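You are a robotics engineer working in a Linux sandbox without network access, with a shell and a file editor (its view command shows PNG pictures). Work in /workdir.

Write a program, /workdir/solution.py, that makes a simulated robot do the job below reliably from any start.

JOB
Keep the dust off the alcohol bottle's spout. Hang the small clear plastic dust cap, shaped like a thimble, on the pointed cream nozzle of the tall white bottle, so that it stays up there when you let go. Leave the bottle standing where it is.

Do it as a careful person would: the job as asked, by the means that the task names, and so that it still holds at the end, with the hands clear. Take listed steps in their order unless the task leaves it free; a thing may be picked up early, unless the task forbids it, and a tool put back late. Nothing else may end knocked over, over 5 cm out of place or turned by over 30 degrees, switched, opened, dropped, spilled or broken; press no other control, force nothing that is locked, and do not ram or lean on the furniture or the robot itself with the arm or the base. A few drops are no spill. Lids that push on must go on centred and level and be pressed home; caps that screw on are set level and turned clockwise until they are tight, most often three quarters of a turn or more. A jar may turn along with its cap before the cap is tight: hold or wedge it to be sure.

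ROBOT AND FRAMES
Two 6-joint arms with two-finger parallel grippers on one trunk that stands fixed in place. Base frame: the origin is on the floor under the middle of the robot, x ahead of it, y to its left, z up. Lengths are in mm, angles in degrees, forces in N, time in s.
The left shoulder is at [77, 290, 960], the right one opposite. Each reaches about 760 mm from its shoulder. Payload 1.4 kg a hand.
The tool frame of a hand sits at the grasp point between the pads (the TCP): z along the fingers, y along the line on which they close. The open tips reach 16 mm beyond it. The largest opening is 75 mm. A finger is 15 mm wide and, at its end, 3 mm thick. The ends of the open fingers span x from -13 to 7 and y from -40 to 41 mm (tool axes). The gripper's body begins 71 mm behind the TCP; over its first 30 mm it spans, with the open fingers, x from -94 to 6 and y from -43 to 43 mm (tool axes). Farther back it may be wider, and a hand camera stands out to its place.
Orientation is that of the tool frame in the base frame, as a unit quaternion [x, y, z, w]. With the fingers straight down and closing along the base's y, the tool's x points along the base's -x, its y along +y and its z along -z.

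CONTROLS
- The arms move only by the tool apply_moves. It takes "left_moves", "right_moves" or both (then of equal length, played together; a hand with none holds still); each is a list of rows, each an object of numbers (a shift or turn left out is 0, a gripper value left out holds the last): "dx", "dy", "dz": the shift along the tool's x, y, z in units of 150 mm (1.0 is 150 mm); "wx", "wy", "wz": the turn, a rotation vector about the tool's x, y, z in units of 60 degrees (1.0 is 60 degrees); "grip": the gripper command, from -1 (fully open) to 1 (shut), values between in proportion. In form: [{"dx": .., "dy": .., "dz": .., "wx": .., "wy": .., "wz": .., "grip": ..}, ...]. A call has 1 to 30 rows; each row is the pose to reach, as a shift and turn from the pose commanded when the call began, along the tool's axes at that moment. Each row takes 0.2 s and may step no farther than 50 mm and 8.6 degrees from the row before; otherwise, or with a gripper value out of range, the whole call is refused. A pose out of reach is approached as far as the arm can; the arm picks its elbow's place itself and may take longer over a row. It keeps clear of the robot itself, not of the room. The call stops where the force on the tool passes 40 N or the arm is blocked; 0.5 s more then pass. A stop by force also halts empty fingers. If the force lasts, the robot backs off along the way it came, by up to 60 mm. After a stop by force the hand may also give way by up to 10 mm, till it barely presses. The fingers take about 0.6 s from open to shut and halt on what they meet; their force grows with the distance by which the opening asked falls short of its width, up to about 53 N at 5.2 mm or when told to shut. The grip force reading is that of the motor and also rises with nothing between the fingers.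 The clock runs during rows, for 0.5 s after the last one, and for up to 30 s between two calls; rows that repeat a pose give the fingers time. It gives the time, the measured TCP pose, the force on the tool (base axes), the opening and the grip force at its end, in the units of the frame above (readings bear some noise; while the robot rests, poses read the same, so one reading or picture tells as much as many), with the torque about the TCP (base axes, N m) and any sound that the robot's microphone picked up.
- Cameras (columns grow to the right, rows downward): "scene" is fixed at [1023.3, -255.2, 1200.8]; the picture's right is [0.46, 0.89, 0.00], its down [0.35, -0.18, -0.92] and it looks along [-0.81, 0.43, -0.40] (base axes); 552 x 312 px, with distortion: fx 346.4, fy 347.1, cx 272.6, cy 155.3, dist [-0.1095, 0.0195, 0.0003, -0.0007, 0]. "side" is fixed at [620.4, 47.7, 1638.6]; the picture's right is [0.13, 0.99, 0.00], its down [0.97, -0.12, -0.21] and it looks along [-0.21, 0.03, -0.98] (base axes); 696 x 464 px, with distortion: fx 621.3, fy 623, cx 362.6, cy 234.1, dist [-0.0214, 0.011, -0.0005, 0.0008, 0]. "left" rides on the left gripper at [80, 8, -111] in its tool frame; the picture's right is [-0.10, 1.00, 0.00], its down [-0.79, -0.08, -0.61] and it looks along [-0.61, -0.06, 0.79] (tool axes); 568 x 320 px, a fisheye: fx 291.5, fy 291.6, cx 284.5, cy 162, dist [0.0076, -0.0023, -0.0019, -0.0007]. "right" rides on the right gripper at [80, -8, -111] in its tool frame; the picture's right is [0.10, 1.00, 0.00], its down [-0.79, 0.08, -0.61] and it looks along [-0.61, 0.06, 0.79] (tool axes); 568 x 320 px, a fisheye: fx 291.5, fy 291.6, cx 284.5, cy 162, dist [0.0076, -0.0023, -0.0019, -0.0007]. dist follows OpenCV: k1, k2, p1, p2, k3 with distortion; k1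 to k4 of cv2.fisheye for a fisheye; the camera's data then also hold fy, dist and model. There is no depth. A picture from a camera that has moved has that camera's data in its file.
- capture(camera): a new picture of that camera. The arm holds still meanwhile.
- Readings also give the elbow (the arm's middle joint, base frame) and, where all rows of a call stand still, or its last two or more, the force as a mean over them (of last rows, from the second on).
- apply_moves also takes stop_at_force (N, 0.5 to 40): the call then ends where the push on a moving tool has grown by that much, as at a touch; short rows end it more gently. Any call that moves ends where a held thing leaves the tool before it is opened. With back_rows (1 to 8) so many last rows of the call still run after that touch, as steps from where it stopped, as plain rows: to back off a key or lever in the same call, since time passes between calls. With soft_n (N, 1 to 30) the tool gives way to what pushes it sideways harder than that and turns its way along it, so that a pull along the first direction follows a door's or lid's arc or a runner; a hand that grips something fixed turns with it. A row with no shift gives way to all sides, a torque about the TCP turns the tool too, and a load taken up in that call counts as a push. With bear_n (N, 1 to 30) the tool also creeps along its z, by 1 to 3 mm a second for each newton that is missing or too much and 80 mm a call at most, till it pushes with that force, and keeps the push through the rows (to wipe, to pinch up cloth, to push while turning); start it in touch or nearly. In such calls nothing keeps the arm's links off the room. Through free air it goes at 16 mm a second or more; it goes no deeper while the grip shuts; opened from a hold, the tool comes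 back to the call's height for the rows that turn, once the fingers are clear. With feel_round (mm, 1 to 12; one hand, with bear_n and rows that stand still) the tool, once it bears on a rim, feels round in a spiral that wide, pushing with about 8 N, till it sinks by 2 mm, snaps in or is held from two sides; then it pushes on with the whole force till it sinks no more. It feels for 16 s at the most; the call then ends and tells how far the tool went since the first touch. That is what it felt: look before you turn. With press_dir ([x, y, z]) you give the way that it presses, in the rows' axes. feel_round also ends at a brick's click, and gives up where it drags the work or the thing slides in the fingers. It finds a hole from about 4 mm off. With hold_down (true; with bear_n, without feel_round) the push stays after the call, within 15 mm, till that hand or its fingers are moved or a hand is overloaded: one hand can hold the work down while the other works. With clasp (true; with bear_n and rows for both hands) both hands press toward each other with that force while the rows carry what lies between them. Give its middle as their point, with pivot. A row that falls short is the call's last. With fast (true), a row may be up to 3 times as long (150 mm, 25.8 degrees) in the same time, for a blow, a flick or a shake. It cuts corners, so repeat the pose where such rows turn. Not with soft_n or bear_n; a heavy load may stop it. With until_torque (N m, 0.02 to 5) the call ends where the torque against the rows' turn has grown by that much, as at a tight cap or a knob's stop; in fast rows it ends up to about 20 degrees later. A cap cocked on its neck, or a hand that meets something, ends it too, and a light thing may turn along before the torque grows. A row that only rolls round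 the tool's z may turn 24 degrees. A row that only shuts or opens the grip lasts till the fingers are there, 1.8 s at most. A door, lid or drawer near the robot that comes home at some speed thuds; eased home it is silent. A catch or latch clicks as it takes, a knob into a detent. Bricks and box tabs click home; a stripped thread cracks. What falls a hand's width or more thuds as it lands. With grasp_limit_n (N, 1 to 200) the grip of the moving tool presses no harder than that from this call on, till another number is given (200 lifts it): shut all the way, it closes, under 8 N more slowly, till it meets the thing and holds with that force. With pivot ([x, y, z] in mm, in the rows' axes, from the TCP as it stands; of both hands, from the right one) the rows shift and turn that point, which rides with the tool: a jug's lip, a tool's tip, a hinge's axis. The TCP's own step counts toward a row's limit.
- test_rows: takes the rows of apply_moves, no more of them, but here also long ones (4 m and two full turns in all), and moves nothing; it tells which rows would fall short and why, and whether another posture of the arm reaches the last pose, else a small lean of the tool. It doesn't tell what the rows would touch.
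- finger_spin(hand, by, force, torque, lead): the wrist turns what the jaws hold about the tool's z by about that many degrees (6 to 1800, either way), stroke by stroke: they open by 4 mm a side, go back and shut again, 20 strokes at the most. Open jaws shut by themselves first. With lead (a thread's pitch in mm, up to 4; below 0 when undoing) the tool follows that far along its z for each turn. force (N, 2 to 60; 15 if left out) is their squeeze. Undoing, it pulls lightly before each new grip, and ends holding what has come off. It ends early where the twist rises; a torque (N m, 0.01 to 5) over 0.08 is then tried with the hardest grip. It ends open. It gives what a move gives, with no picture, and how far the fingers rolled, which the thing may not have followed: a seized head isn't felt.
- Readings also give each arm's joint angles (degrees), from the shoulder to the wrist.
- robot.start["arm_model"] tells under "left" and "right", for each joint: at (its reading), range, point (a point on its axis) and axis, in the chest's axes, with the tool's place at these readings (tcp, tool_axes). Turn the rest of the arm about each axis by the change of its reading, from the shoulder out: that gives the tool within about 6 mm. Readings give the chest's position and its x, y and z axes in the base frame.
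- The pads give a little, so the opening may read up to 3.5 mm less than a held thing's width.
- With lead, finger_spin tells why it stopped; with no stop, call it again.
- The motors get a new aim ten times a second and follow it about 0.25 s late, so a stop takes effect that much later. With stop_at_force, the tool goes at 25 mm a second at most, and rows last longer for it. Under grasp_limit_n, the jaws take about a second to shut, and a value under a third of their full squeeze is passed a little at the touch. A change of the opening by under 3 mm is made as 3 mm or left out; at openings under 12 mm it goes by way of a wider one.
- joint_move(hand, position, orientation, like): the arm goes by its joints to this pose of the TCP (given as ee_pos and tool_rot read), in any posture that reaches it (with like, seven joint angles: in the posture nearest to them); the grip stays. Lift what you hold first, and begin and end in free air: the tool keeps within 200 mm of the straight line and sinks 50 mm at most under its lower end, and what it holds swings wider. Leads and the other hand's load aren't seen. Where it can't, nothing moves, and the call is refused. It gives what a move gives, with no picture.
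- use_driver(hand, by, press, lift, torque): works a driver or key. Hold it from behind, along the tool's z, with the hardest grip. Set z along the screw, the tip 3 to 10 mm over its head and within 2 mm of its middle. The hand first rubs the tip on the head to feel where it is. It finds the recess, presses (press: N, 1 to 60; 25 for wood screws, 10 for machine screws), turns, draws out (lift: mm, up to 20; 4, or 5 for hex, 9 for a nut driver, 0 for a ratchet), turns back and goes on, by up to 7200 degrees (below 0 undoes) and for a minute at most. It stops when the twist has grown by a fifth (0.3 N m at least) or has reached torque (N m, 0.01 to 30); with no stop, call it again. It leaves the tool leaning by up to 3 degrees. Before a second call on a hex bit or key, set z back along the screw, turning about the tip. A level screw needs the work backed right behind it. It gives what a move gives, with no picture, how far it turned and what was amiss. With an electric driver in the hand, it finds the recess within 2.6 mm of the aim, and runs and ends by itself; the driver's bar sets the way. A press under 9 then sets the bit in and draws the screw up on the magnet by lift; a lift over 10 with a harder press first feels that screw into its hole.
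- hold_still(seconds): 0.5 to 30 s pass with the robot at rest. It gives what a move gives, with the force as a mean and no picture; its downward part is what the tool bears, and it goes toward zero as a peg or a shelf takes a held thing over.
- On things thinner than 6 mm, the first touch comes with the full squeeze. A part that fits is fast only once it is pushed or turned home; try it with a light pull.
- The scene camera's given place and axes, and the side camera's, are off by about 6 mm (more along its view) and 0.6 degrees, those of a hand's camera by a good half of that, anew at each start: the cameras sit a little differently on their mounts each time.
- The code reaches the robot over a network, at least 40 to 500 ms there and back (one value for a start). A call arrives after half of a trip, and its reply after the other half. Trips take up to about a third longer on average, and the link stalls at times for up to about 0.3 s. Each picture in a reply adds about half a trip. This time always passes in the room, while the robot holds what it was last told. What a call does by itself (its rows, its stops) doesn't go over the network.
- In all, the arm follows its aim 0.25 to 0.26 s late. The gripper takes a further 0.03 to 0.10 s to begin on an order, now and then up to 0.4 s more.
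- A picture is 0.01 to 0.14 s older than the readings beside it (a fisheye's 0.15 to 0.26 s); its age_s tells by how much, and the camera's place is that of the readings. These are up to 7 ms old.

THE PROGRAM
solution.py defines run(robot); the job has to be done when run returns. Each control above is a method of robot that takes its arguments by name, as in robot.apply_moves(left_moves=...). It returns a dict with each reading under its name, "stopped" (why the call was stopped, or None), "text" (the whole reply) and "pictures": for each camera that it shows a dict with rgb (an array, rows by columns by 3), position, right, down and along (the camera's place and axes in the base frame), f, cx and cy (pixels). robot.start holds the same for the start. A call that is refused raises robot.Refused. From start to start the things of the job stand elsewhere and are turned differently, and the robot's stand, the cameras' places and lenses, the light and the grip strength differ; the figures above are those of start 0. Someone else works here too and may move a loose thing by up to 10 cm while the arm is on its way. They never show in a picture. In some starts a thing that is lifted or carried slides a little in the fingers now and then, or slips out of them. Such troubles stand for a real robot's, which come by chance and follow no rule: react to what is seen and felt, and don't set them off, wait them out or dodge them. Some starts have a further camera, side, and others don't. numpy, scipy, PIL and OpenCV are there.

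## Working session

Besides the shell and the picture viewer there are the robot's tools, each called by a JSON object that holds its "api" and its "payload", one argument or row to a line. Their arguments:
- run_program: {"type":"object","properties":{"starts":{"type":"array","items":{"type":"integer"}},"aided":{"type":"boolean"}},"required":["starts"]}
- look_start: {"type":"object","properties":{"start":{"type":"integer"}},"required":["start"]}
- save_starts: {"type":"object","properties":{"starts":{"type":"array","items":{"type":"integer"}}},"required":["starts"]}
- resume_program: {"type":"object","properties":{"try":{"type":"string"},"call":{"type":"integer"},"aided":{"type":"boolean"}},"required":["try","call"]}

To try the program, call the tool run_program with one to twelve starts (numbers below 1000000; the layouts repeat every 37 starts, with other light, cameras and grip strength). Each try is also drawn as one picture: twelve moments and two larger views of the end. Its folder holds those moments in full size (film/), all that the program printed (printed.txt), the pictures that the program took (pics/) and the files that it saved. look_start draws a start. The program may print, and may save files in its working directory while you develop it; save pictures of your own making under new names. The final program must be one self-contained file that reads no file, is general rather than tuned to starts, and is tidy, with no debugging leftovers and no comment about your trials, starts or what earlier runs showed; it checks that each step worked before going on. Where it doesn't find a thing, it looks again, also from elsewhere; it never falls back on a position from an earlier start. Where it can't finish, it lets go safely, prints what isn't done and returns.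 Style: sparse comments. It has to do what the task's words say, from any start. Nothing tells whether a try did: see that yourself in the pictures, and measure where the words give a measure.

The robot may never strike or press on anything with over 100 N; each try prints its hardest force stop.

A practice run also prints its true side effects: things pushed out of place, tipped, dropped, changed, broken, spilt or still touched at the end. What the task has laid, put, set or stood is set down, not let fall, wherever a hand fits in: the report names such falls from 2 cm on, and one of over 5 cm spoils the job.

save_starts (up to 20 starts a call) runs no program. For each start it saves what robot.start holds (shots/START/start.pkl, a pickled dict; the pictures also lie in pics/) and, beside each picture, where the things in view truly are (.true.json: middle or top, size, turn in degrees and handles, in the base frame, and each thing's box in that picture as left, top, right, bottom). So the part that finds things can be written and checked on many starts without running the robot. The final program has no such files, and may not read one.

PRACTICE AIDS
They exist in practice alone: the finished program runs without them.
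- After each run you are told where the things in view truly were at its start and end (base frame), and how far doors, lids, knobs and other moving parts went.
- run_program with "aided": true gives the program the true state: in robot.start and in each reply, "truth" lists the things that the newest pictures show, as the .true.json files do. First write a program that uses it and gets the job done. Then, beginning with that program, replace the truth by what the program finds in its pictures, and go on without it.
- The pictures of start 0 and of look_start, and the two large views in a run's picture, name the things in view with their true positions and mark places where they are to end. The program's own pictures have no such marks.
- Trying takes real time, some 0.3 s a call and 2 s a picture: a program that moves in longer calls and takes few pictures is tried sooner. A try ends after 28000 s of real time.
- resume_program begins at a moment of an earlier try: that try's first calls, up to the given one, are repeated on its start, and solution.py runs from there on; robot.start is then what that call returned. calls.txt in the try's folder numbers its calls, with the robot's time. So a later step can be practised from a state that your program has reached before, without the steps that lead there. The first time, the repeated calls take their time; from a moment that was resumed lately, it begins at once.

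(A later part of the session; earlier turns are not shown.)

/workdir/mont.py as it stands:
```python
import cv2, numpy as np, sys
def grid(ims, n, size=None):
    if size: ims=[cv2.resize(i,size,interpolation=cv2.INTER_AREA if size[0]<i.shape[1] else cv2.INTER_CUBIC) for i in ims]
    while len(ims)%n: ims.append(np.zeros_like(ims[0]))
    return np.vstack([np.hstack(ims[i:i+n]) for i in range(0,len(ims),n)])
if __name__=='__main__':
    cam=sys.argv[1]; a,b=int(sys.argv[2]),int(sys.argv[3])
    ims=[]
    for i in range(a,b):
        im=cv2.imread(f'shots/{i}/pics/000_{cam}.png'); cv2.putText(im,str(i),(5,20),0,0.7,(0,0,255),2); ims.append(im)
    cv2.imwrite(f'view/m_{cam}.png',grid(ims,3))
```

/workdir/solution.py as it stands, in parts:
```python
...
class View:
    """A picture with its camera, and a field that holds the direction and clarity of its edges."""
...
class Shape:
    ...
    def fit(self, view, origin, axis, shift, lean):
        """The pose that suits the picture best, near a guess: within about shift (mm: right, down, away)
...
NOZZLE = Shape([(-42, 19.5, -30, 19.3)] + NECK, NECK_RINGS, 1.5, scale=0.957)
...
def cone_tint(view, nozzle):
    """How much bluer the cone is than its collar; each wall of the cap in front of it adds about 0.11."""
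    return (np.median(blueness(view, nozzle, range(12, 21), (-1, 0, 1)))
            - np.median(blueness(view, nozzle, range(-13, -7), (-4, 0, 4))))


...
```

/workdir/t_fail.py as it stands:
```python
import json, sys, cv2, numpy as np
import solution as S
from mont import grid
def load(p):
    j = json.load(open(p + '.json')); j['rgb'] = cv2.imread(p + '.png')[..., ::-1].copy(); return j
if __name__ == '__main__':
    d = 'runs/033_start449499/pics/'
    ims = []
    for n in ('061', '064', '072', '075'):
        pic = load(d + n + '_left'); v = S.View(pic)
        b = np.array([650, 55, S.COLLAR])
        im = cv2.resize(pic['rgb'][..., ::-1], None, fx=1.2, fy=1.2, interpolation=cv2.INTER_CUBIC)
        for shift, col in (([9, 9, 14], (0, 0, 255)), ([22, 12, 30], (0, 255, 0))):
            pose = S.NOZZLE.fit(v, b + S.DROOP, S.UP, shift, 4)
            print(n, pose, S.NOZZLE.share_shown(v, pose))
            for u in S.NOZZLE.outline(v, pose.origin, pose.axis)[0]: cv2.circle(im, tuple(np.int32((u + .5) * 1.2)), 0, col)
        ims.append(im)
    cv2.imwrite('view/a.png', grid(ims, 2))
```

```bash
cd /workdir && cp solution.py sol_final_036.py && cat > t_fail3.py <<'EOF'
import sys, glob, cv2, numpy as np, solution as S
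from t_fail import load
from mont import grid
np.set_printoptions(precision=2, suppress=True)
d, side, count = sys.argv[1], sys.argv[2], int(sys.argv[3]); b = np.array([float(sys.argv[4]), float(sys.argv[5]), S.COLLAR + 8])
ims = []
for f in sorted(glob.glob(f'{d}/pics/*_{side}.png'))[-count:]:
    pic = load(f[:-4]); v = S.View(pic); n = f.split('/')[-1][:3]
    p = max((S.NOZZLE.fit(v, b, S.UP, sh, 4) for sh in ([9, 9, 14], [22, 12, 30])), key=S.score_of)
    print(n, 'cam', v.origin, 'nozzle', p.origin, p.axis, '%.2f' % p.score, 'dist %.1f' % np.linalg.norm((p.origin - v.origin)[:2]), 'tint %.3f' % S.cone_tint(v, p))
    im = cv2.resize(pic['rgb'][0:200, 225:345][::-1, ::-1, ::-1], None, fx=1.8, fy=1.8, interpolation=cv2.INTER_CUBIC); cv2.putText(im, n, (5, 20), 0, 0.7, (0, 0, 255), 2); ims.append(im)
cv2.imwrite('view/a.png', grid(ims, 7))
EOF
ls runs/036_start471573/pics/*.png | xargs -n1 basename | tr '\n' ' '; echo; export OMP_NUM_THREADS=1; python3 t_fail3.py runs/036_start471573 left 14 536 107
```

```text
000_left.png 000_right.png 000_scene.png 000_side.png 001_right.png 002_left.png 003_side.png 004_side.png 005_scene.png 009_right.png 010_side.png 013_side.png 014_right.png 019_right.png 022_right.png 026_right.png 029_side.png 040_side.png 045_side.png 046_left.png 052_left.png 054_left.png 058_left.png 061_side.png 062_left.png 066_left.png 069_left.png 071_left.png 073_left.png 077_left.png 079_side.png 080_left.png 084_left.png 086_left.png 089_left.png 091_left.png 097_side.png 098_left.png 
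054 cam [431.3  -3.1 807. ] nozzle [535.97 106.99 869.99] [ 0. -0.  1.] 0.00 dist 151.9 tint 0.000
058 cam [402.3  20.8 854.7] nozzle [491.74  27.22 836.31] [-0.01  0.06  1.  ] 0.38 dist 89.7 tint -0.961
062 cam [355.2 216.5 982.4] nozzle [542.65 101.94 880.75] [-0.02 -0.01  1.  ] 0.86 dist 219.7 tint -0.026
066 cam [394.4 169.7 974.8] nozzle [540.1   97.92 878.95] [-0.04  0.02  1.  ] 0.93 dist 162.4 tint -0.015
069 cam [408.1 159.7 964.3] nozzle [539.48  98.09 877.7 ] [-0.05  0.02  1.  ] 0.92 dist 145.1 tint -0.023
071 cam [409.9 158.1 951.6] nozzle [539.68  96.86 876.8 ] [-0.03  0.02  1.  ] 0.91 dist 143.5 tint -0.021
073 cam [421.1 152.3 940.5] nozzle [550.77  90.85 878.14] [ 0.08 -0.02  1.  ] 0.85 dist 143.5 tint -0.010
077 cam [ 423.4  150.8 1006.1] nozzle [556.46  89.76 868.31] [0.01 0.03 1.  ] 0.13 dist 146.4 tint -0.144
080 cam [355.6 212.9 976.5] nozzle [542.33 101.32 880.86] [-0.03 -0.    1.  ] 0.79 dist 217.5 tint -0.045
084 cam [392.  169.2 974.2] nozzle [539.07  98.7  880.05] [-0.02  0.01  1.  ] 0.93 dist 163.1 tint -0.009
086 cam [402.1 161.7 964.7] nozzle [540.05  97.46 878.05] [-0.04  0.02  1.  ] 0.97 dist 152.2 tint -0.022
089 cam [403.7 160.9 948.5] nozzle [538.69  97.81 877.08] [-0.03  0.02  1.  ] 0.87 dist 149.0 tint 0.004
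091 cam [402.9 160.6 927.6] nozzle [536.34  98.23 876.91] [ 0.01 -0.    1.  ] 0.89 dist 147.3 tint 0.064
098 cam [354.4 213.5 973.8] nozzle [545.92  98.96 878.87] [-0.03 -0.02  1.  ] 0.81 dist 223.2 tint 0.063
```

View /workdir/view/a.png

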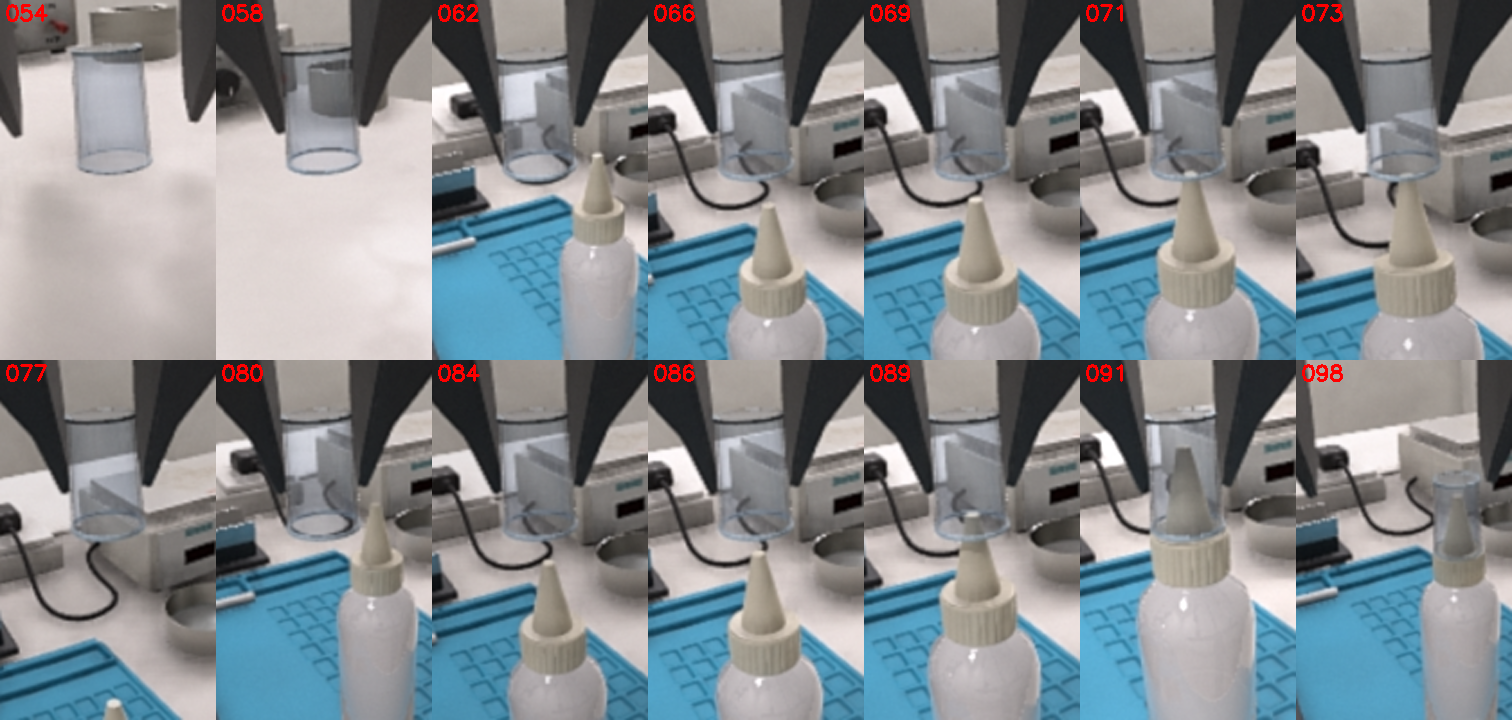

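```bash
cd /workdir && ls && cmp solution.py sol_final_036.py && wc -l src/*.py && cat src/60_job.py
```

```text
an1.py
build.sh
cam.py
capset.pkl
crop2.py
crops.py
dep.pkl
dep3.pkl
dev.py
dirset.pkl
exp1.py
exp2.py
exp3.py
exp4.py
exp5.py
exp6.py
exp7.py
face.pkl
finger.pkl
hand2.py
kin.py
mont.py
pics
reach.py
rows.pkl
runs
sh2.py
sh3.py
shots
show.py
sol_final_031.py
sol_final_036.py
sol_v1.py
solution.py
src
src_v1
src_v2
src_v3
start0
sub.py
summ.py
t_agree.py
t_app.py
t_arm.py
t_bare.py
t_bare2.py
t_cal.py
t_cal2.py
t_cal3.py
t_col.py
t_col2.py
t_col3.py
t_col4.py
t_col5.py
t_dep.py
t_dep2.py
t_dep3.py
t_dir.py
t_dir2.py
t_endon.py
t_endon2.py
t_endon3.py
t_expo.py
t_face.py
t_face2.py
t_fail.py
t_fail2.py
t_fail3.py
t_far.py
t_flip.py
t_gap.py
t_h3.py
t_hb.py
t_held.py
t_hung.py
t_hung2.py
t_in.py
t_lab.py
t_look.py
t_map.py
t_marg.py
t_near.py
t_near2.py
t_neg.py
t_new.py
t_plan.py
t_prof.py
t_reach.py
t_reach2.py
t_rel.py
t_scale.py
t_set.py
t_shape.py
t_stand.py
t_tips.py
t_tips2.py
t_tips3.py
t_tips4.py
t_tips5.py
t_way.py
t_way2.py
t_way3.py
t_why.py
t_zoom.py
tab.py
view
   19 src/00_head.py
   86 src/10_arm.py
   96 src/20_hand.py
  129 src/30_view.py
   66 src/35_fit.py
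  159 src/40_find.py
  150 src/50_plan.py
  384 src/60_job.py
   71 src/90_dev.py
   30 src/91_mat.py
   15 src/92_probe.py
   24 src/93_turn.py
   18 src/94_drop.py
   45 src/95_moved.py
    1 src/96_mode.py
    7 src/97_scene.py
 1300 total


# ---------------------------------------------------------------- the job

class Job:
    def __init__(self, robot):
        self.robot = robot
        self.hands = [Hand(robot, side) for side in ("right", "left")]
        self.hand = self.hands[0]
        self.cameras = [name for name in ("side", "scene") if name in robot.start["pictures"]]
        self.bench = Bench()
        self.cap = None  # the cap's pose on the bench
        self.held = None  # the cap's pose in the tool frame
        self.way_back = None  # the plan that returns the held cap to where it was taken
        self.bare_cone = None  # the tint of the uncovered nozzle; set while the cap may be on it
        self.bottle_seen = {}  # where each fixed camera last showed the bottle
        self.rejected = []
        self.misses = 0
        self.mounts = {}
        for hand in self.hands:
            self.mounts[hand.side] = mount_error(self.view(hand.side), hand)

    def view(self, camera=None):
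        camera = camera or self.hand.side
        view = View(self.robot.capture(camera=camera)["pictures"][camera])
        view.origin += self.mounts.get(camera, np.zeros(3)) @ view.axes
        return view

    # ---- getting about

    def route(self, hand, goal):
        """Straight on where the way is short and clear of bottle and bench, else over the top."""
        def lowest(p, R):
            return (p[2] + HAND_BALLS[:, :3] @ R[2] - HAND_BALLS[:, 3]).min()

        def gap(p, R):
            return np.inf if self.bench.bottle is None else hand_gap(p - DROOP, R, self.bench)

        up, over = hand.raised(*hand.aim, COLLAR + 90), hand.raised(*goal, COLLAR + 90)
        room = min(45, gap(*hand.aim) - 3, gap(*goal) - 3)
        floor = min(BENCH + 70, lowest(*hand.aim) - 5, lowest(*goal) - 5)
        near = np.linalg.norm((goal[0] - hand.aim[0])[:2]) < 130
        for stops in [[], [over], [up]] * int(near) + [[up, over]]:
            stops = [hand.aim, *stops, goal]
            path = [pose for a, b in zip(stops, stops[1:]) for pose in hand.arc(a, b)]
            if all(gap(*pose) >= room and lowest(*pose) >= floor for pose in path):
                break
        return path

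    def park(self, hand):
        outward = np.sign(hand.arm.base[1]) * 15.0
        p = hand.arm.base + 250 * level(outward) + (BENCH + 280) * UP
        if np.linalg.norm(hand.aim[0] - p) > 20:
            hand.play(self.route(hand, (p, attitude(outward, 10))))

    def travel(self, hand, p, R):
        for other in self.hands:
            if other is not hand:
                self.park(other)
        self.hand = hand
        hand.play(self.route(hand, (p + hand.sag, R)), None if self.held else OPENING)

    def approach(self, hand, p, R):
        self.travel(hand, p, R)
        if self.watch_bottle():
            raise Trouble("the bottle has been moved")

    # ---- looking for things

    def surveys(self):
        """Views of the whole bench from the hands."""
        for hand, heading in zip(self.hands * 2, (35.0, -20.0, 5.0, -45.0)):
            if hand is self.hand or not self.held:
                self.travel(hand, hand.arm.base + 300 * level(heading) + (BENCH + 250) * UP, attitude(heading, 30))
                yield self.view()

    def watch_bottle(self):
        """Whether a fixed camera shows the bottle in a new place; an arm may well hide it from them."""
        for name in self.cameras:
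            place = bottle_in(self.view(name), 0.75)
            if place is not None:
                before, self.bottle_seen[name] = self.bottle_seen.get(name), place
                shift = np.linalg.norm(place - self.bench.bottle)
                moved = shift > 55 if before is None else min(shift, np.linalg.norm(place - before)) > 32
                if moved:
                    self.bench.bottle = place
                return moved
        return False

    def find_bottle(self):
        views = []
        for view in chain(map(self.view, self.cameras), self.surveys()):
            views.append(view)
            place = bottle_in(view, 0.75)
            if place is not None:
                self.bench.bottle = place
                return
        places = [place for place in (bottle_in(view, 0.5) for view in views) if place is not None]
        for a, b in combinations(places, 2):
            if np.linalg.norm(a - b) < 35:
                self.bench.bottle = (a + b) / 2
                return
        raise Trouble("the bottle is not to be seen")

    def inspect(self, place):
        """Look at a place from close by; keeps the cap's pose if it is thereabouts."""
        plans = [plan_look(hand, place, self.bench) for hand in self.hands]
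        again = any(np.linalg.norm(place - old) < 40 for old in self.rejected)
        plan = max(plans, key=lambda plan: plan.merit + 0.4 * ((plan.hand is self.hand) != again))
        if plan.merit > 0:
            self.travel(plan.hand, plan.p, plan.R)
            view = self.view()
            bottle = bottle_in(view, 0.6)
            if bottle is not None and np.linalg.norm(bottle - self.bench.bottle) < 60:
                self.bench.bottle = (bottle + self.bench.bottle) / 2
            self.bench.survey(view)
            cap = cap_near(view, place, 160)
            if cap:
                self.cap, self.bare_cone = resting(cap), None
                return True
        self.rejected.append(place)
        return False

    def try_sightings(self, views, count):
        sightings = []
        for view in views:
            self.bench.survey(view)
            sightings += [resting(pose, view) for pose in caps_in(view)]
        sightings = [pose._replace(score=pose.score - 0.25 * sum(
            np.linalg.norm(pose.origin - old) < 40 for old in self.rejected)) for pose in sightings]
        for _ in range(count):
            best = max(sightings, key=score_of, default=None)
            if best is None or best.score < 0.8:
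                break
            if self.inspect(best.origin):
                return True
            sightings = [pose for pose in sightings if np.linalg.norm(pose.origin - best.origin) > 50]
        return False

    def find_cap(self):
        for hand in self.hands:
            if hand.p[0] > 400:
                self.park(hand)
        if not (self.try_sightings(map(self.view, self.cameras), 2) or self.try_sightings(self.surveys(), 3)):
            raise Trouble("the cap is not to be seen")

    # ---- handling the cap

    def track(self, cap):
        """The cap in a new picture, and by how much it suits this better than when turned end for end."""
        view = self.view()
        pose = CAP.fit(view, cap.origin, cap.axis, [5, 5, 1.5], 4)
        if pose.score < 0.55:
            raise Trouble("lost sight of the cap")
        ahead, turned = (CAP.fit(view, pose.origin, way * pose.axis, [1.5, 1.5, 8], 4) for way in (1, -1))
        return pose, ahead.score - turned.score + 0.05 * pose.axis[2]  # the outline leans toward "mouth down"

    def pick(self):
        """Take the cap, unless it turns out to lie otherwise than thought."""
        known, self.cap = self.cap, None
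        self.bench.add(np.linalg.norm(FLOOR_PLAN - known.origin, axis=-1) < 42)
        plans = [plan_pick(hand, self.hands, known, self.bench) for hand in self.hands]
        merit, hand, p, R = max(plans, key=lambda plan: plan.merit + 0.1 * (plan.hand is self.hand))
        if merit < 0:
            for view in self.surveys():
                self.bench.survey(view)
            raise Trouble("the cap is out of reach")
        self.approach(hand, lead_in(p, R, LEAD_IN), R)
        cap = cap_near(self.view(), known.origin, 120, known.axis)
        if not cap:
            raise Trouble("the cap is not where it was")
        if cap.axis @ known.axis < 0.94 or np.linalg.norm(resting(cap).origin - known.origin) > 30:
            self.cap = resting(cap)
            return
        leads = []
        for height in (22, 0, 0):
            aligned = turn(np.clip(np.degrees(np.cross(known.axis, cap.axis)), -12, 12) * 0.8) @ R
            if hand.arm.joints(grasp_place(cap, aligned), aligned)[1] < 4:
                aligned = R
            hand.settle(lead_in(grasp_place(cap, aligned), aligned, height), aligned)
            cap, lead = self.track(cap)
            leads.append(lead)
            miss = np.linalg.norm(grasp_place(cap, hand.R) - hand.p)
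            if miss < 3.5:
                break
        if miss > 9:
            raise Trouble("the fingers do not get round the cap")
        axis = cap.axis @ hand.R
        axis = unit(axis * ([0, 1, 0] if abs(axis[1]) > 0.7 else [1, 0, 1]))
        self.held = Pose((cap.origin - hand.p) @ hand.R * [1, 0, 1], axis, 0)
        self.way_back = Plan(0, hand, hand.p, hand.R)
        hand.grip(0, 6, grasp_limit_n=12)
        self.check_grip()
        # The cap tapers, so the jaws stand wider if they have it by the end with the mouth.
        wider = (hand.width - 20.8) * (-1 if cap.axis[2] > 0.7 else 1)
        if abs(axis[1]) < 0.7 and np.mean(leads) - 0.1 * wider < -0.03:
            self.held = self.held._replace(axis=-axis)
        hand.move(lead_in(hand.p, hand.R, LEAD_IN))
        self.check_grip()

    def holds(self):
        width = CAP_LENGTH if self.held and abs(self.held.axis[1]) > 0.7 else 2 * CAP_RADIUS
        return abs(self.hand.width + 1 - width) < 5

    def check_grip(self):
        if not self.holds():
            raise Trouble("the cap is not in the hand")

    def see_held(self, view):
        """Follow the held cap as it slides. Its distance and tilt show badly, so they need strong evidence."""
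        self.check_grip()
        hand = self.hand
        origin, axis = hand.p + hand.R @ self.held.origin, hand.R @ self.held.axis
        fits = [(CAP.fit(view, origin, axis, shift, lean), doubt) for shift, lean, doubt in
                (([2, 1, 0.01], 0.01, 0), ([1.5, 6, 0.01], 0.01, 0.06), ([1.5, 7, 2], 12, 0.27))]
        pose = max(fits, key=lambda fit: fit[0].score - fit[1])[0]
        if pose.score > 0.5:
            self.held = Pose((pose.origin - hand.p) @ hand.R, pose.axis @ hand.R, pose.score)

    def let_go(self, away):
        """Ease off the push, but not so far that the cap lifts, and open the jaws."""
        hand = self.hand
        hand.move(np.r_[hand.p[:2], max(hand.p[2] - 10, hand.aim[0][2] - hand.sag[2])], step=3)
        self.held = None
        hand.grip(OPENING)
        hand.move(hand.p + away, step=12)

    def set_down(self, plan):
        """Lower the cap until the bench stops the hand, and leave it there."""
        hand = self.hand
        self.approach(hand, plan.p + 65 * UP, plan.R)
        hand.settle(plan.p + 30 * UP, plan.R)
        self.check_grip()
        hand.move(plan.p + 4 * UP, step=4)
        for depth in (4, 12, 20, 28):
            before = hand.p[2]
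            hand.move(plan.p - depth * UP, step=4)
            if before - hand.p[2] < 3:
                break
        else:
            self.misses += 1
            raise Trouble("the cap does not meet the bench")
        self.cap = resting(Pose(hand.p + hand.R @ self.held.origin, hand.R @ self.held.axis, 0))
        self.let_go(45 * UP - 25 * hand.R[:, 2])

    def face_nozzle(self, hand, heading, mouth):
        """Stand off the nozzle, where the held cap does not hide it, and find it in the hand's camera.
        A faint match counts once a look from elsewhere agrees with it."""
        faint = []
        for tilt, distance, aside in ((44, 72, 26), (41, 90, -26), (38, 105, 45)):
            R = attitude(heading, tilt)
            place = self.bench.bottle - distance * level(heading) + 66 * UP + aside * R[:, 1] - R @ mouth
            self.approach(hand, *hand.raised(place, R, 0))
            view = self.view()
            pose = max((NOZZLE.fit(view, self.bench.bottle + DROOP, UP, shift, 4)
                        for shift in ([9, 9, 14], [22, 12, 30])), key=score_of)
            if pose.score > 0.45:
                if pose.score > 0.63 or any(np.linalg.norm(pose.origin - other) < 10 for other in faint):
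                    self.bench.bottle = np.r_[pose.origin[:2], COLLAR]
                    return view, pose
                faint.append(pose.origin)
        self.find_bottle()
        raise Trouble("the nozzle is not where it was")

    def hang(self, R):
        hand = self.hand
        back = unit(-R[:, 2] * [1, 1, 0])

        def mouth():
            return self.held.origin + CAP_LENGTH / 2 * self.held.axis

        def measure():
            """The nozzle, its tint, and the offset of the cap's mouth from its axis and above the collar."""
            view = self.view()
            self.see_held(view)
            pose = NOZZLE.fit(view, nozzle.origin, nozzle.axis, [4, 4, 5], 4)
            if pose.score < 0.58 * max(NOZZLE.share_shown(view, pose), 0.5):
                raise Trouble("lost sight of the nozzle")
            if (R @ self.held.axis)[2] > -0.92:
                raise Trouble("the cap has turned in the fingers")
            offset = hand.p + hand.R @ mouth() - pose.origin
            return pose, cone_tint(view, pose), offset - (offset @ up) * up, offset @ up

        view, nozzle = self.face_nozzle(hand, heading_of(R[:, 2]), mouth())
        self.see_held(view)
        merit, _, _, R = plan_hang(hand, self.held.origin, upright_tilt(self.held.axis), nozzle.origin - DROOP)
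        if merit < 0:
            self.misses += 3
            raise Trouble("the nozzle is out of reach with this grasp")
        up = unit(UP + nozzle.axis)
        bias = back * (1.4, 6, -4)[self.misses]
        hand.settle(nozzle.origin + (NOZZLE_LENGTH + 16) * up + 20 * back - R @ mouth(), R)
        nozzle, self.bare_cone, aside, height = measure()
        for tolerance in (1.6, 1.9, 2.4, 2.8, 3.2):
            hand.settle(nozzle.origin + (NOZZLE_LENGTH + 9) * up + bias - R @ mouth(), R)
            nozzle, shade, aside, height = measure()
            if np.linalg.norm(aside - bias) < tolerance:
                break
        else:
            raise Trouble("the cap does not come to rest over the nozzle")
        for _ in range(5):
            before = height
            centring = 0.7 * (bias - aside) * (height > NOZZLE_LENGTH - 5)
            hand.move(hand.aim[0] - hand.sag + centring - np.clip(height + 1, 8, 21) * up, step=3)
            nozzle, shade, aside, height = measure()
            if height < 5 or before - height < 3 or np.linalg.norm(aside - bias) > 8:
                break
        # A nozzle inside the cap is seen through one wall; one before it through none, one behind it through two.
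        if height > 11 or np.linalg.norm(aside - bias) > 8 or not 0.055 < shade - self.bare_cone < 0.175:
            self.misses += 1
            raise Trouble("the cap did not go onto the nozzle")
        self.let_go(45 * back + 14 * UP)

    def is_hung(self):
        plan = max((plan_hang(hand, GRASP, 45, self.bench.bottle) for hand in self.hands),
                   key=lambda plan: plan.merit + (plan.hand is self.hand))
        view, nozzle = self.face_nozzle(plan.hand, heading_of(plan.R[:, 2]), GRASP - 22 * (UP @ plan.R))
        return cone_tint(view, nozzle) - self.bare_cone + max(flank_tint(view, nozzle), 0) > 0.07

    def put(self):
        self.see_held(self.view())
        step, plan = plan_put(self.hand, self.hands, self.held.origin, self.held.axis, self.bench)
        if plan.merit < 0 or self.misses > 2:
            self.misses = 0
            self.set_down(self.way_back)
        elif step == HANG:
            self.hang(plan.R)
        else:
            self.set_down(plan)

    def step(self):
        """Take the job one step further; tells whether it is done."""
        if self.bench.bottle is None:
            self.find_bottle()
        elif self.held:
            self.put()
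        elif self.cap:
            self.watch_bottle()
            self.pick()
        elif self.bare_cone is not None and self.is_hung():
            return True
        else:
            self.find_cap()
        return False

    def recover(self):
        hand = self.hand
        if not self.holds():
            self.held = None
        if not self.held:
            hand.grip(OPENING)
        if hand.p[2] < COLLAR + 85:
            hand.move(hand.raised(hand.p + 50 * UP, hand.aim[1], 0)[0], step=10)
        hand.reset_aim()

    def withdraw(self):
        if self.held:
            self.set_down(self.way_back)
        for hand in self.hands:
            self.park(hand)


def run(robot):
    job = Job(robot)
    done, setbacks = False, 0
    for _ in range(40):
        try:
            done = job.step()
        except Trouble as trouble:
            print(f"Setback: {trouble}.")
            setbacks += 1
            with suppress(Trouble):
                job.recover()
        if done or setbacks > 9:
            break
    for _ in range(3):
        try:
            job.withdraw()
            break
        except Trouble as trouble:
            print(f"Setback while withdrawing: {trouble}.")
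            with suppress(Trouble):
                job.recover()
    print("The cap hangs on the nozzle." if done else "Not done: the cap does not hang on the nozzle.")
```

```bash
cd /workdir && cat t_dep2.py t_dep3.py t_fail3.py; ls runs | tail -80; cat src/90_dev.py
```

```text
import glob, pickle, numpy as np, solution as S
np.set_printoptions(precision=1, suppress=True, linewidth=200)
out = []
for f in sorted(glob.glob('runs/035*/log.pkl')):
    L = pickle.load(open(f, 'rb')); rows = []; track = None
    for i, e in enumerate(L):
        F = dict(e['fits'])
        if 'track' in F and not rows: track = e
        if 'hang' not in e['stack'] or 'see_held' not in F or not e['cap'] or not e['bot']: 
            if rows and e['cam'] in ('left', 'right') and 'hang' not in e['stack']: break
            continue
        n = (F.get('see_nozzle') or F.get('face_nozzle'))
        if not n: continue
        n = S.Pose(*n[0]); c = S.Pose(*F['see_held'][0]); v = S.View(e['pic'])
        ahead = S.unit((c.origin - v.origin) * [1, 1, 0]); D = np.array(e['cap']['centre']) - e['bot']['centre']
        cf = S.CAP.fit(v, c.origin, c.axis, [1, 1, 10], 4)
        up = S.unit(S.UP + n.axis)
        def ah(p): o = p - n.origin; return (o - (o @ up) * up) @ ahead
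        rows.append((D[2] + 6, D @ ahead, ah(c.origin), ah(cf.origin), ah(c.origin + 17 * c.axis), ah(cf.origin + 17 * cf.axis), c.score, cf.score, e['cap']['tilt'], np.linalg.norm(c.origin - v.origin), np.linalg.norm(cf.origin - v.origin)))
    if len(rows) > 2:
        R = np.array(rows); out.append((f[5:20], R))
        near = R[(abs(R[:, 1]) < 10)]
        print(f[5:20], 'h', near[:, 0], 'true', near[:, 1], 'believed', near[:, 2], 'free', near[:, 3], 'tilt', near[0, 8], 'd %.0f' % R[0, 9], R[:, 10].round(0))
pickle.dump(out, open('dep.pkl', 'wb'))
import glob, pickle, re, numpy as np, solution as S
from scipy.spatial.transform import Rotation
np.set_printoptions(precision=2, suppress=True, linewidth=200)
out = []
for f in sorted(glob.glob('runs/02[3-9]*/log.pkl') + glob.glob('runs/03*/log.pkl')):
    L = pickle.load(open(f, 'rb')); rows = []; start = int(re.search(r'start(\d+)', f).group(1))
    tr = open(f.replace('log.pkl', 'trace.txt')).read()
    mounts = [np.fromstring(m, sep=' ') for m in re.findall(r'mount_error = \[(.*)\]', tr)]
    for i, e in enumerate(L):
        F = dict(e['fits'])
        if 'hang' not in e['stack'] or 'see_held' not in F or 'see_nozzle' not in F or not e['cap'] or not e['bot'] or e['cap']['tilt'] < 90: continue
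        D = np.array(e['cap']['centre']) - e['bot']['centre']
        if D[2] + 6 < 36:
            if rows: break
            continue
        n = S.Pose(*F['see_nozzle'][0]); c = S.Pose(*F['see_held'][0]); pic = e['pic']; cam = e['cam']
        if cam + '_ee_pos' not in e['pose']: continue
        p = np.array(e['pose'][cam + '_ee_pos']); R = Rotation.from_quat(e['pose'][cam + '_tool_rot']).as_matrix()
        o = np.array(pic['position']); ahead = S.unit((c.origin - o) * [1, 1, 0]); up = S.unit(S.UP + n.axis)
        off = c.origin - n.origin; bel = (off - (off @ up) * up) @ ahead
        if abs(bel) > 10: continue
        held = (c.origin - p) @ R; m = mounts[cam == 'left']
        rows.append((D @ ahead - bel, np.degrees(np.arccos(-R[2, 2])), np.degrees(np.arcsin(S.unit(o - n.origin)[2])), np.degrees(n.axis @ ahead), np.degrees(c.axis @ ahead),
                     held[0], held[2], cam == 'left', n.score, m[2], 180 - e['cap']['tilt'], n.origin[2] - S.COLLAR, S.heading_of(ahead), e['bot']['centre'][0], D[2] + 6 - off @ up, e['pose'][cam + '_width']))
    if rows: out.append(np.r_[np.mean(rows, 0), start % 37, start])
A = np.array(out); pickle.dump(A, open('dep3.pkl', 'wb'))
names = 'err tilt elev nlean clean hx hz left score mount truetilt droop heading botx zerr width'.split()
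print(len(A), 'sd', A[:, 0].std())
for k, nm in enumerate(names[1:], 1): print(nm, 'mean %.2f sd %.2f corr %.2f slope %.2f' % (A[:, k].mean(), A[:, k].std(), np.corrcoef(A[:, 0], A[:, k])[0, 1], np.polyfit(A[:, k], A[:, 0], 1)[0]))
for r in A[np.argsort(A[:, 0])][np.r_[:7, -8:0]]: print(r[:-1].round(1), int(r[-1]))
import sys, glob, cv2, numpy as np, solution as S
from t_fail import load
from mont import grid
np.set_printoptions(precision=2, suppress=True)
d, side, count = sys.argv[1], sys.argv[2], int(sys.argv[3]); b = np.array([float(sys.argv[4]), float(sys.argv[5]), S.COLLAR + 8])
ims = []
for f in sorted(glob.glob(f'{d}/pics/*_{side}.png'))[-count:]:
    pic = load(f[:-4]); v = S.View(pic); n = f.split('/')[-1][:3]
    p = max((S.NOZZLE.fit(v, b, S.UP, sh, 4) for sh in ([9, 9, 14], [22, 12, 30])), key=S.score_of)
    print(n, 'cam', v.origin, 'nozzle', p.origin, p.axis, '%.2f' % p.score, 'dist %.1f' % np.linalg.norm((p.origin - v.origin)[:2]), 'tint %.3f' % S.cone_tint(v, p))
    im = cv2.resize(pic['rgb'][0:200, 225:345][::-1, ::-1, ::-1], None, fx=1.8, fy=1.8, interpolation=cv2.INTER_CUBIC); cv2.putText(im, n, (5, 20), 0, 0.7, (0, 0, 255), 2); ims.append(im)
cv2.imwrite('view/a.png', grid(ims, 7))
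027_start401111
027_start600011
027_start678913
028_start123457
028_start148023
028_start222010
028_start345679
028_start600011
028_start74036
029_start108702
029_start168176
029_start349563
029_start393452
029_start424002
029_start571913
029_start60631
029_start621097
029_start692554
029_start70816
029_start85954
029_start871168
030_start100122
030_start235127
030_start464710
030_start49317
030_start542084
030_start963893
031_start139815
031_start244083
031_start425949
031_start602921
031_start615136
031_start621316
031_start623984
031_start667911
031_start671259
031_start71981
031_start74867
031_start877017
032_start105119
032_start262353
032_start448485
032_start455140
032_start587814
032_start83248
033_start133514
033_start149643
033_start161262
033_start241821
033_start313677
033_start449499
033_start576950
033_start58845
033_start593705
033_start608646
033_start61998
033_start910169
034_start133514
035_start103581
035_start133514
035_start142172
035_start335898
035_start376974
035_start449499
035_start466116
035_start501050
035_start84975
035_start910408
036_start104895
036_start30573
036_start32074
036_start422297
036_start471573
036_start492534
036_start513600
036_start594023
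036_start736626
036_start773927
036_start826712
036_start890261


# ---- development wrapper
import pickle, traceback, time
np.set_printoptions(precision=1, suppress=True, linewidth=200)
LOG = []; OUT = None; STACK = []; TRUTH = {}; CLOCK = [0]
def say(*a): print('%5.0f' % CLOCK[0], '  ' * len(STACK), *a, file=OUT, flush=True)
def fmt(x):
    if isinstance(x, Pose): return f'Pose({x.origin} {x.axis.round(2).tolist()} {x.score:.2f})'
    if isinstance(x, Plan): return f'Plan({x.merit:.2f} {x.hand.side} {x.p} h{wrap(heading_of(x.R[:,1])-90):.0f} t{np.degrees(np.arctan2(-x.R[2,0],-x.R[2,2])):.0f})' if x.R is not None else 'noplan'
    if isinstance(x, (list, tuple)): return ' '.join(fmt(y) for y in x[:3])
    if isinstance(x, View): return 'view'
    return str(x)
def spy(owner, name, quiet=False):
    f = owner[name] if isinstance(owner, dict) else getattr(owner, name)
    def g(*a, **k):
        if not quiet: say(name, fmt([x for x in a if isinstance(x, (Plan,))])); 
        STACK.append(name)
        try: r = f(*a, **k)
        except Trouble as e:
            if not getattr(e, 'told', 0): say('TROUBLE', e); e.told = 1
            raise
        finally: STACK.pop()
        if r is not None:
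            say(name, '=', fmt(r))
            if LOG and name in ('track', 'see_held', 'see_nozzle', 'caps_in', 'face_nozzle', 'is_hung'):
                LOG[-1]['fits'].append((name, [tuple(x) for x in (r if isinstance(r, list) else [r] if isinstance(r, Pose) else [x for x in r if isinstance(x, Pose)] if isinstance(r, tuple) else [])]))
        return r
    owner.__setitem__(name, g) if isinstance(owner, dict) else setattr(owner, name, g)
for n in ('find_cap', 'inspect', 'pick', 'set_down', 'hang', 'is_hung', 'recover'): spy(Job, n)
_sh = Job.see_held
def see_held(s, v):
    _sh(s, v); h = s.hand; return Pose(h.p + h.R @ s.held.origin, h.R @ s.held.axis, s.held.score)
Job.see_held = see_held
_ct = cone_tint
def cone_tint(v, n):
    r = _ct(v, n); say('see_nozzle =', fmt(n), 'tint %.3f flank %.3f' % (r, flank_tint(v, n))); LOG[-1]['fits'].append(('see_nozzle', [tuple(n)])); return r
for n in ('track', 'see_held', 'face_nozzle'): spy(Job, n, True)
for n in ('caps_in', 'bottle_in', 'cap_near', 'mount_error'): spy(globals(), n, True)
_cg = Job.check_grip
def check_grip(s):
    if STACK and STACK[-1] == 'pick': say('grip', s.hand.width, fmt(s.held))
    _cg(s)
Job.check_grip = check_grip
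_lg = Job.let_go
def let_go(s, away):
    say('let_go at', s.hand.p, 'aim', s.hand.aim[0] - s.hand.sag); _lg(s, away)
Job.let_go = let_go
class Tap:
    def __init__(s, r): s.r = r; s.last = r.start
    def __getattr__(s, k): return getattr(s.r, k)
    def apply_moves(s, **k):
        r = s.r.apply_moves(**k); s.last = r; CLOCK[0] = r.get('time_s', 0)
        odd = [l for l in r['text'].split('\n') if any(w in l for w in ('short', 'sound', 'thud', 'left the', 'stopped', 'heard', 'click'))]
        if odd: say('!!', ' | '.join(odd)[:300])
        return r
    def capture(s, camera):
        r = s.r.capture(camera=camera); T = {t['name']: t for t in r.get('truth') or []}
        c, b = T.get('clear dust cap'), T.get('alcohol bottle cap')
        pose = {k: v for k, v in s.last.items() if k.startswith(camera + '_')}
        say(f'[{len(LOG)} {camera}]', pose.get(camera + '_ee_pos', ''), pose.get(camera + '_width', ''), *(['T cap', c and (c['centre'], c['tilt'], c['yaw']), 'bot', b and b['centre']] if T else []))
        LOG.append(dict(cam=camera, pic=r['pictures'][camera], cap=c, bot=b, stack=list(STACK), pose=pose, fits=[], mount=None))
        return r
run_plain = run
HOOK = [None]
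def run(robot):
    global OUT
    OUT = open('trace.txt', 'w')
    try: (HOOK[0] or run_plain)(Tap(robot))
    except Exception: traceback.print_exc(file=OUT); print('CRASH', traceback.format_exc()[-100:])
    pickle.dump(LOG, open('log.pkl', 'wb'))
```

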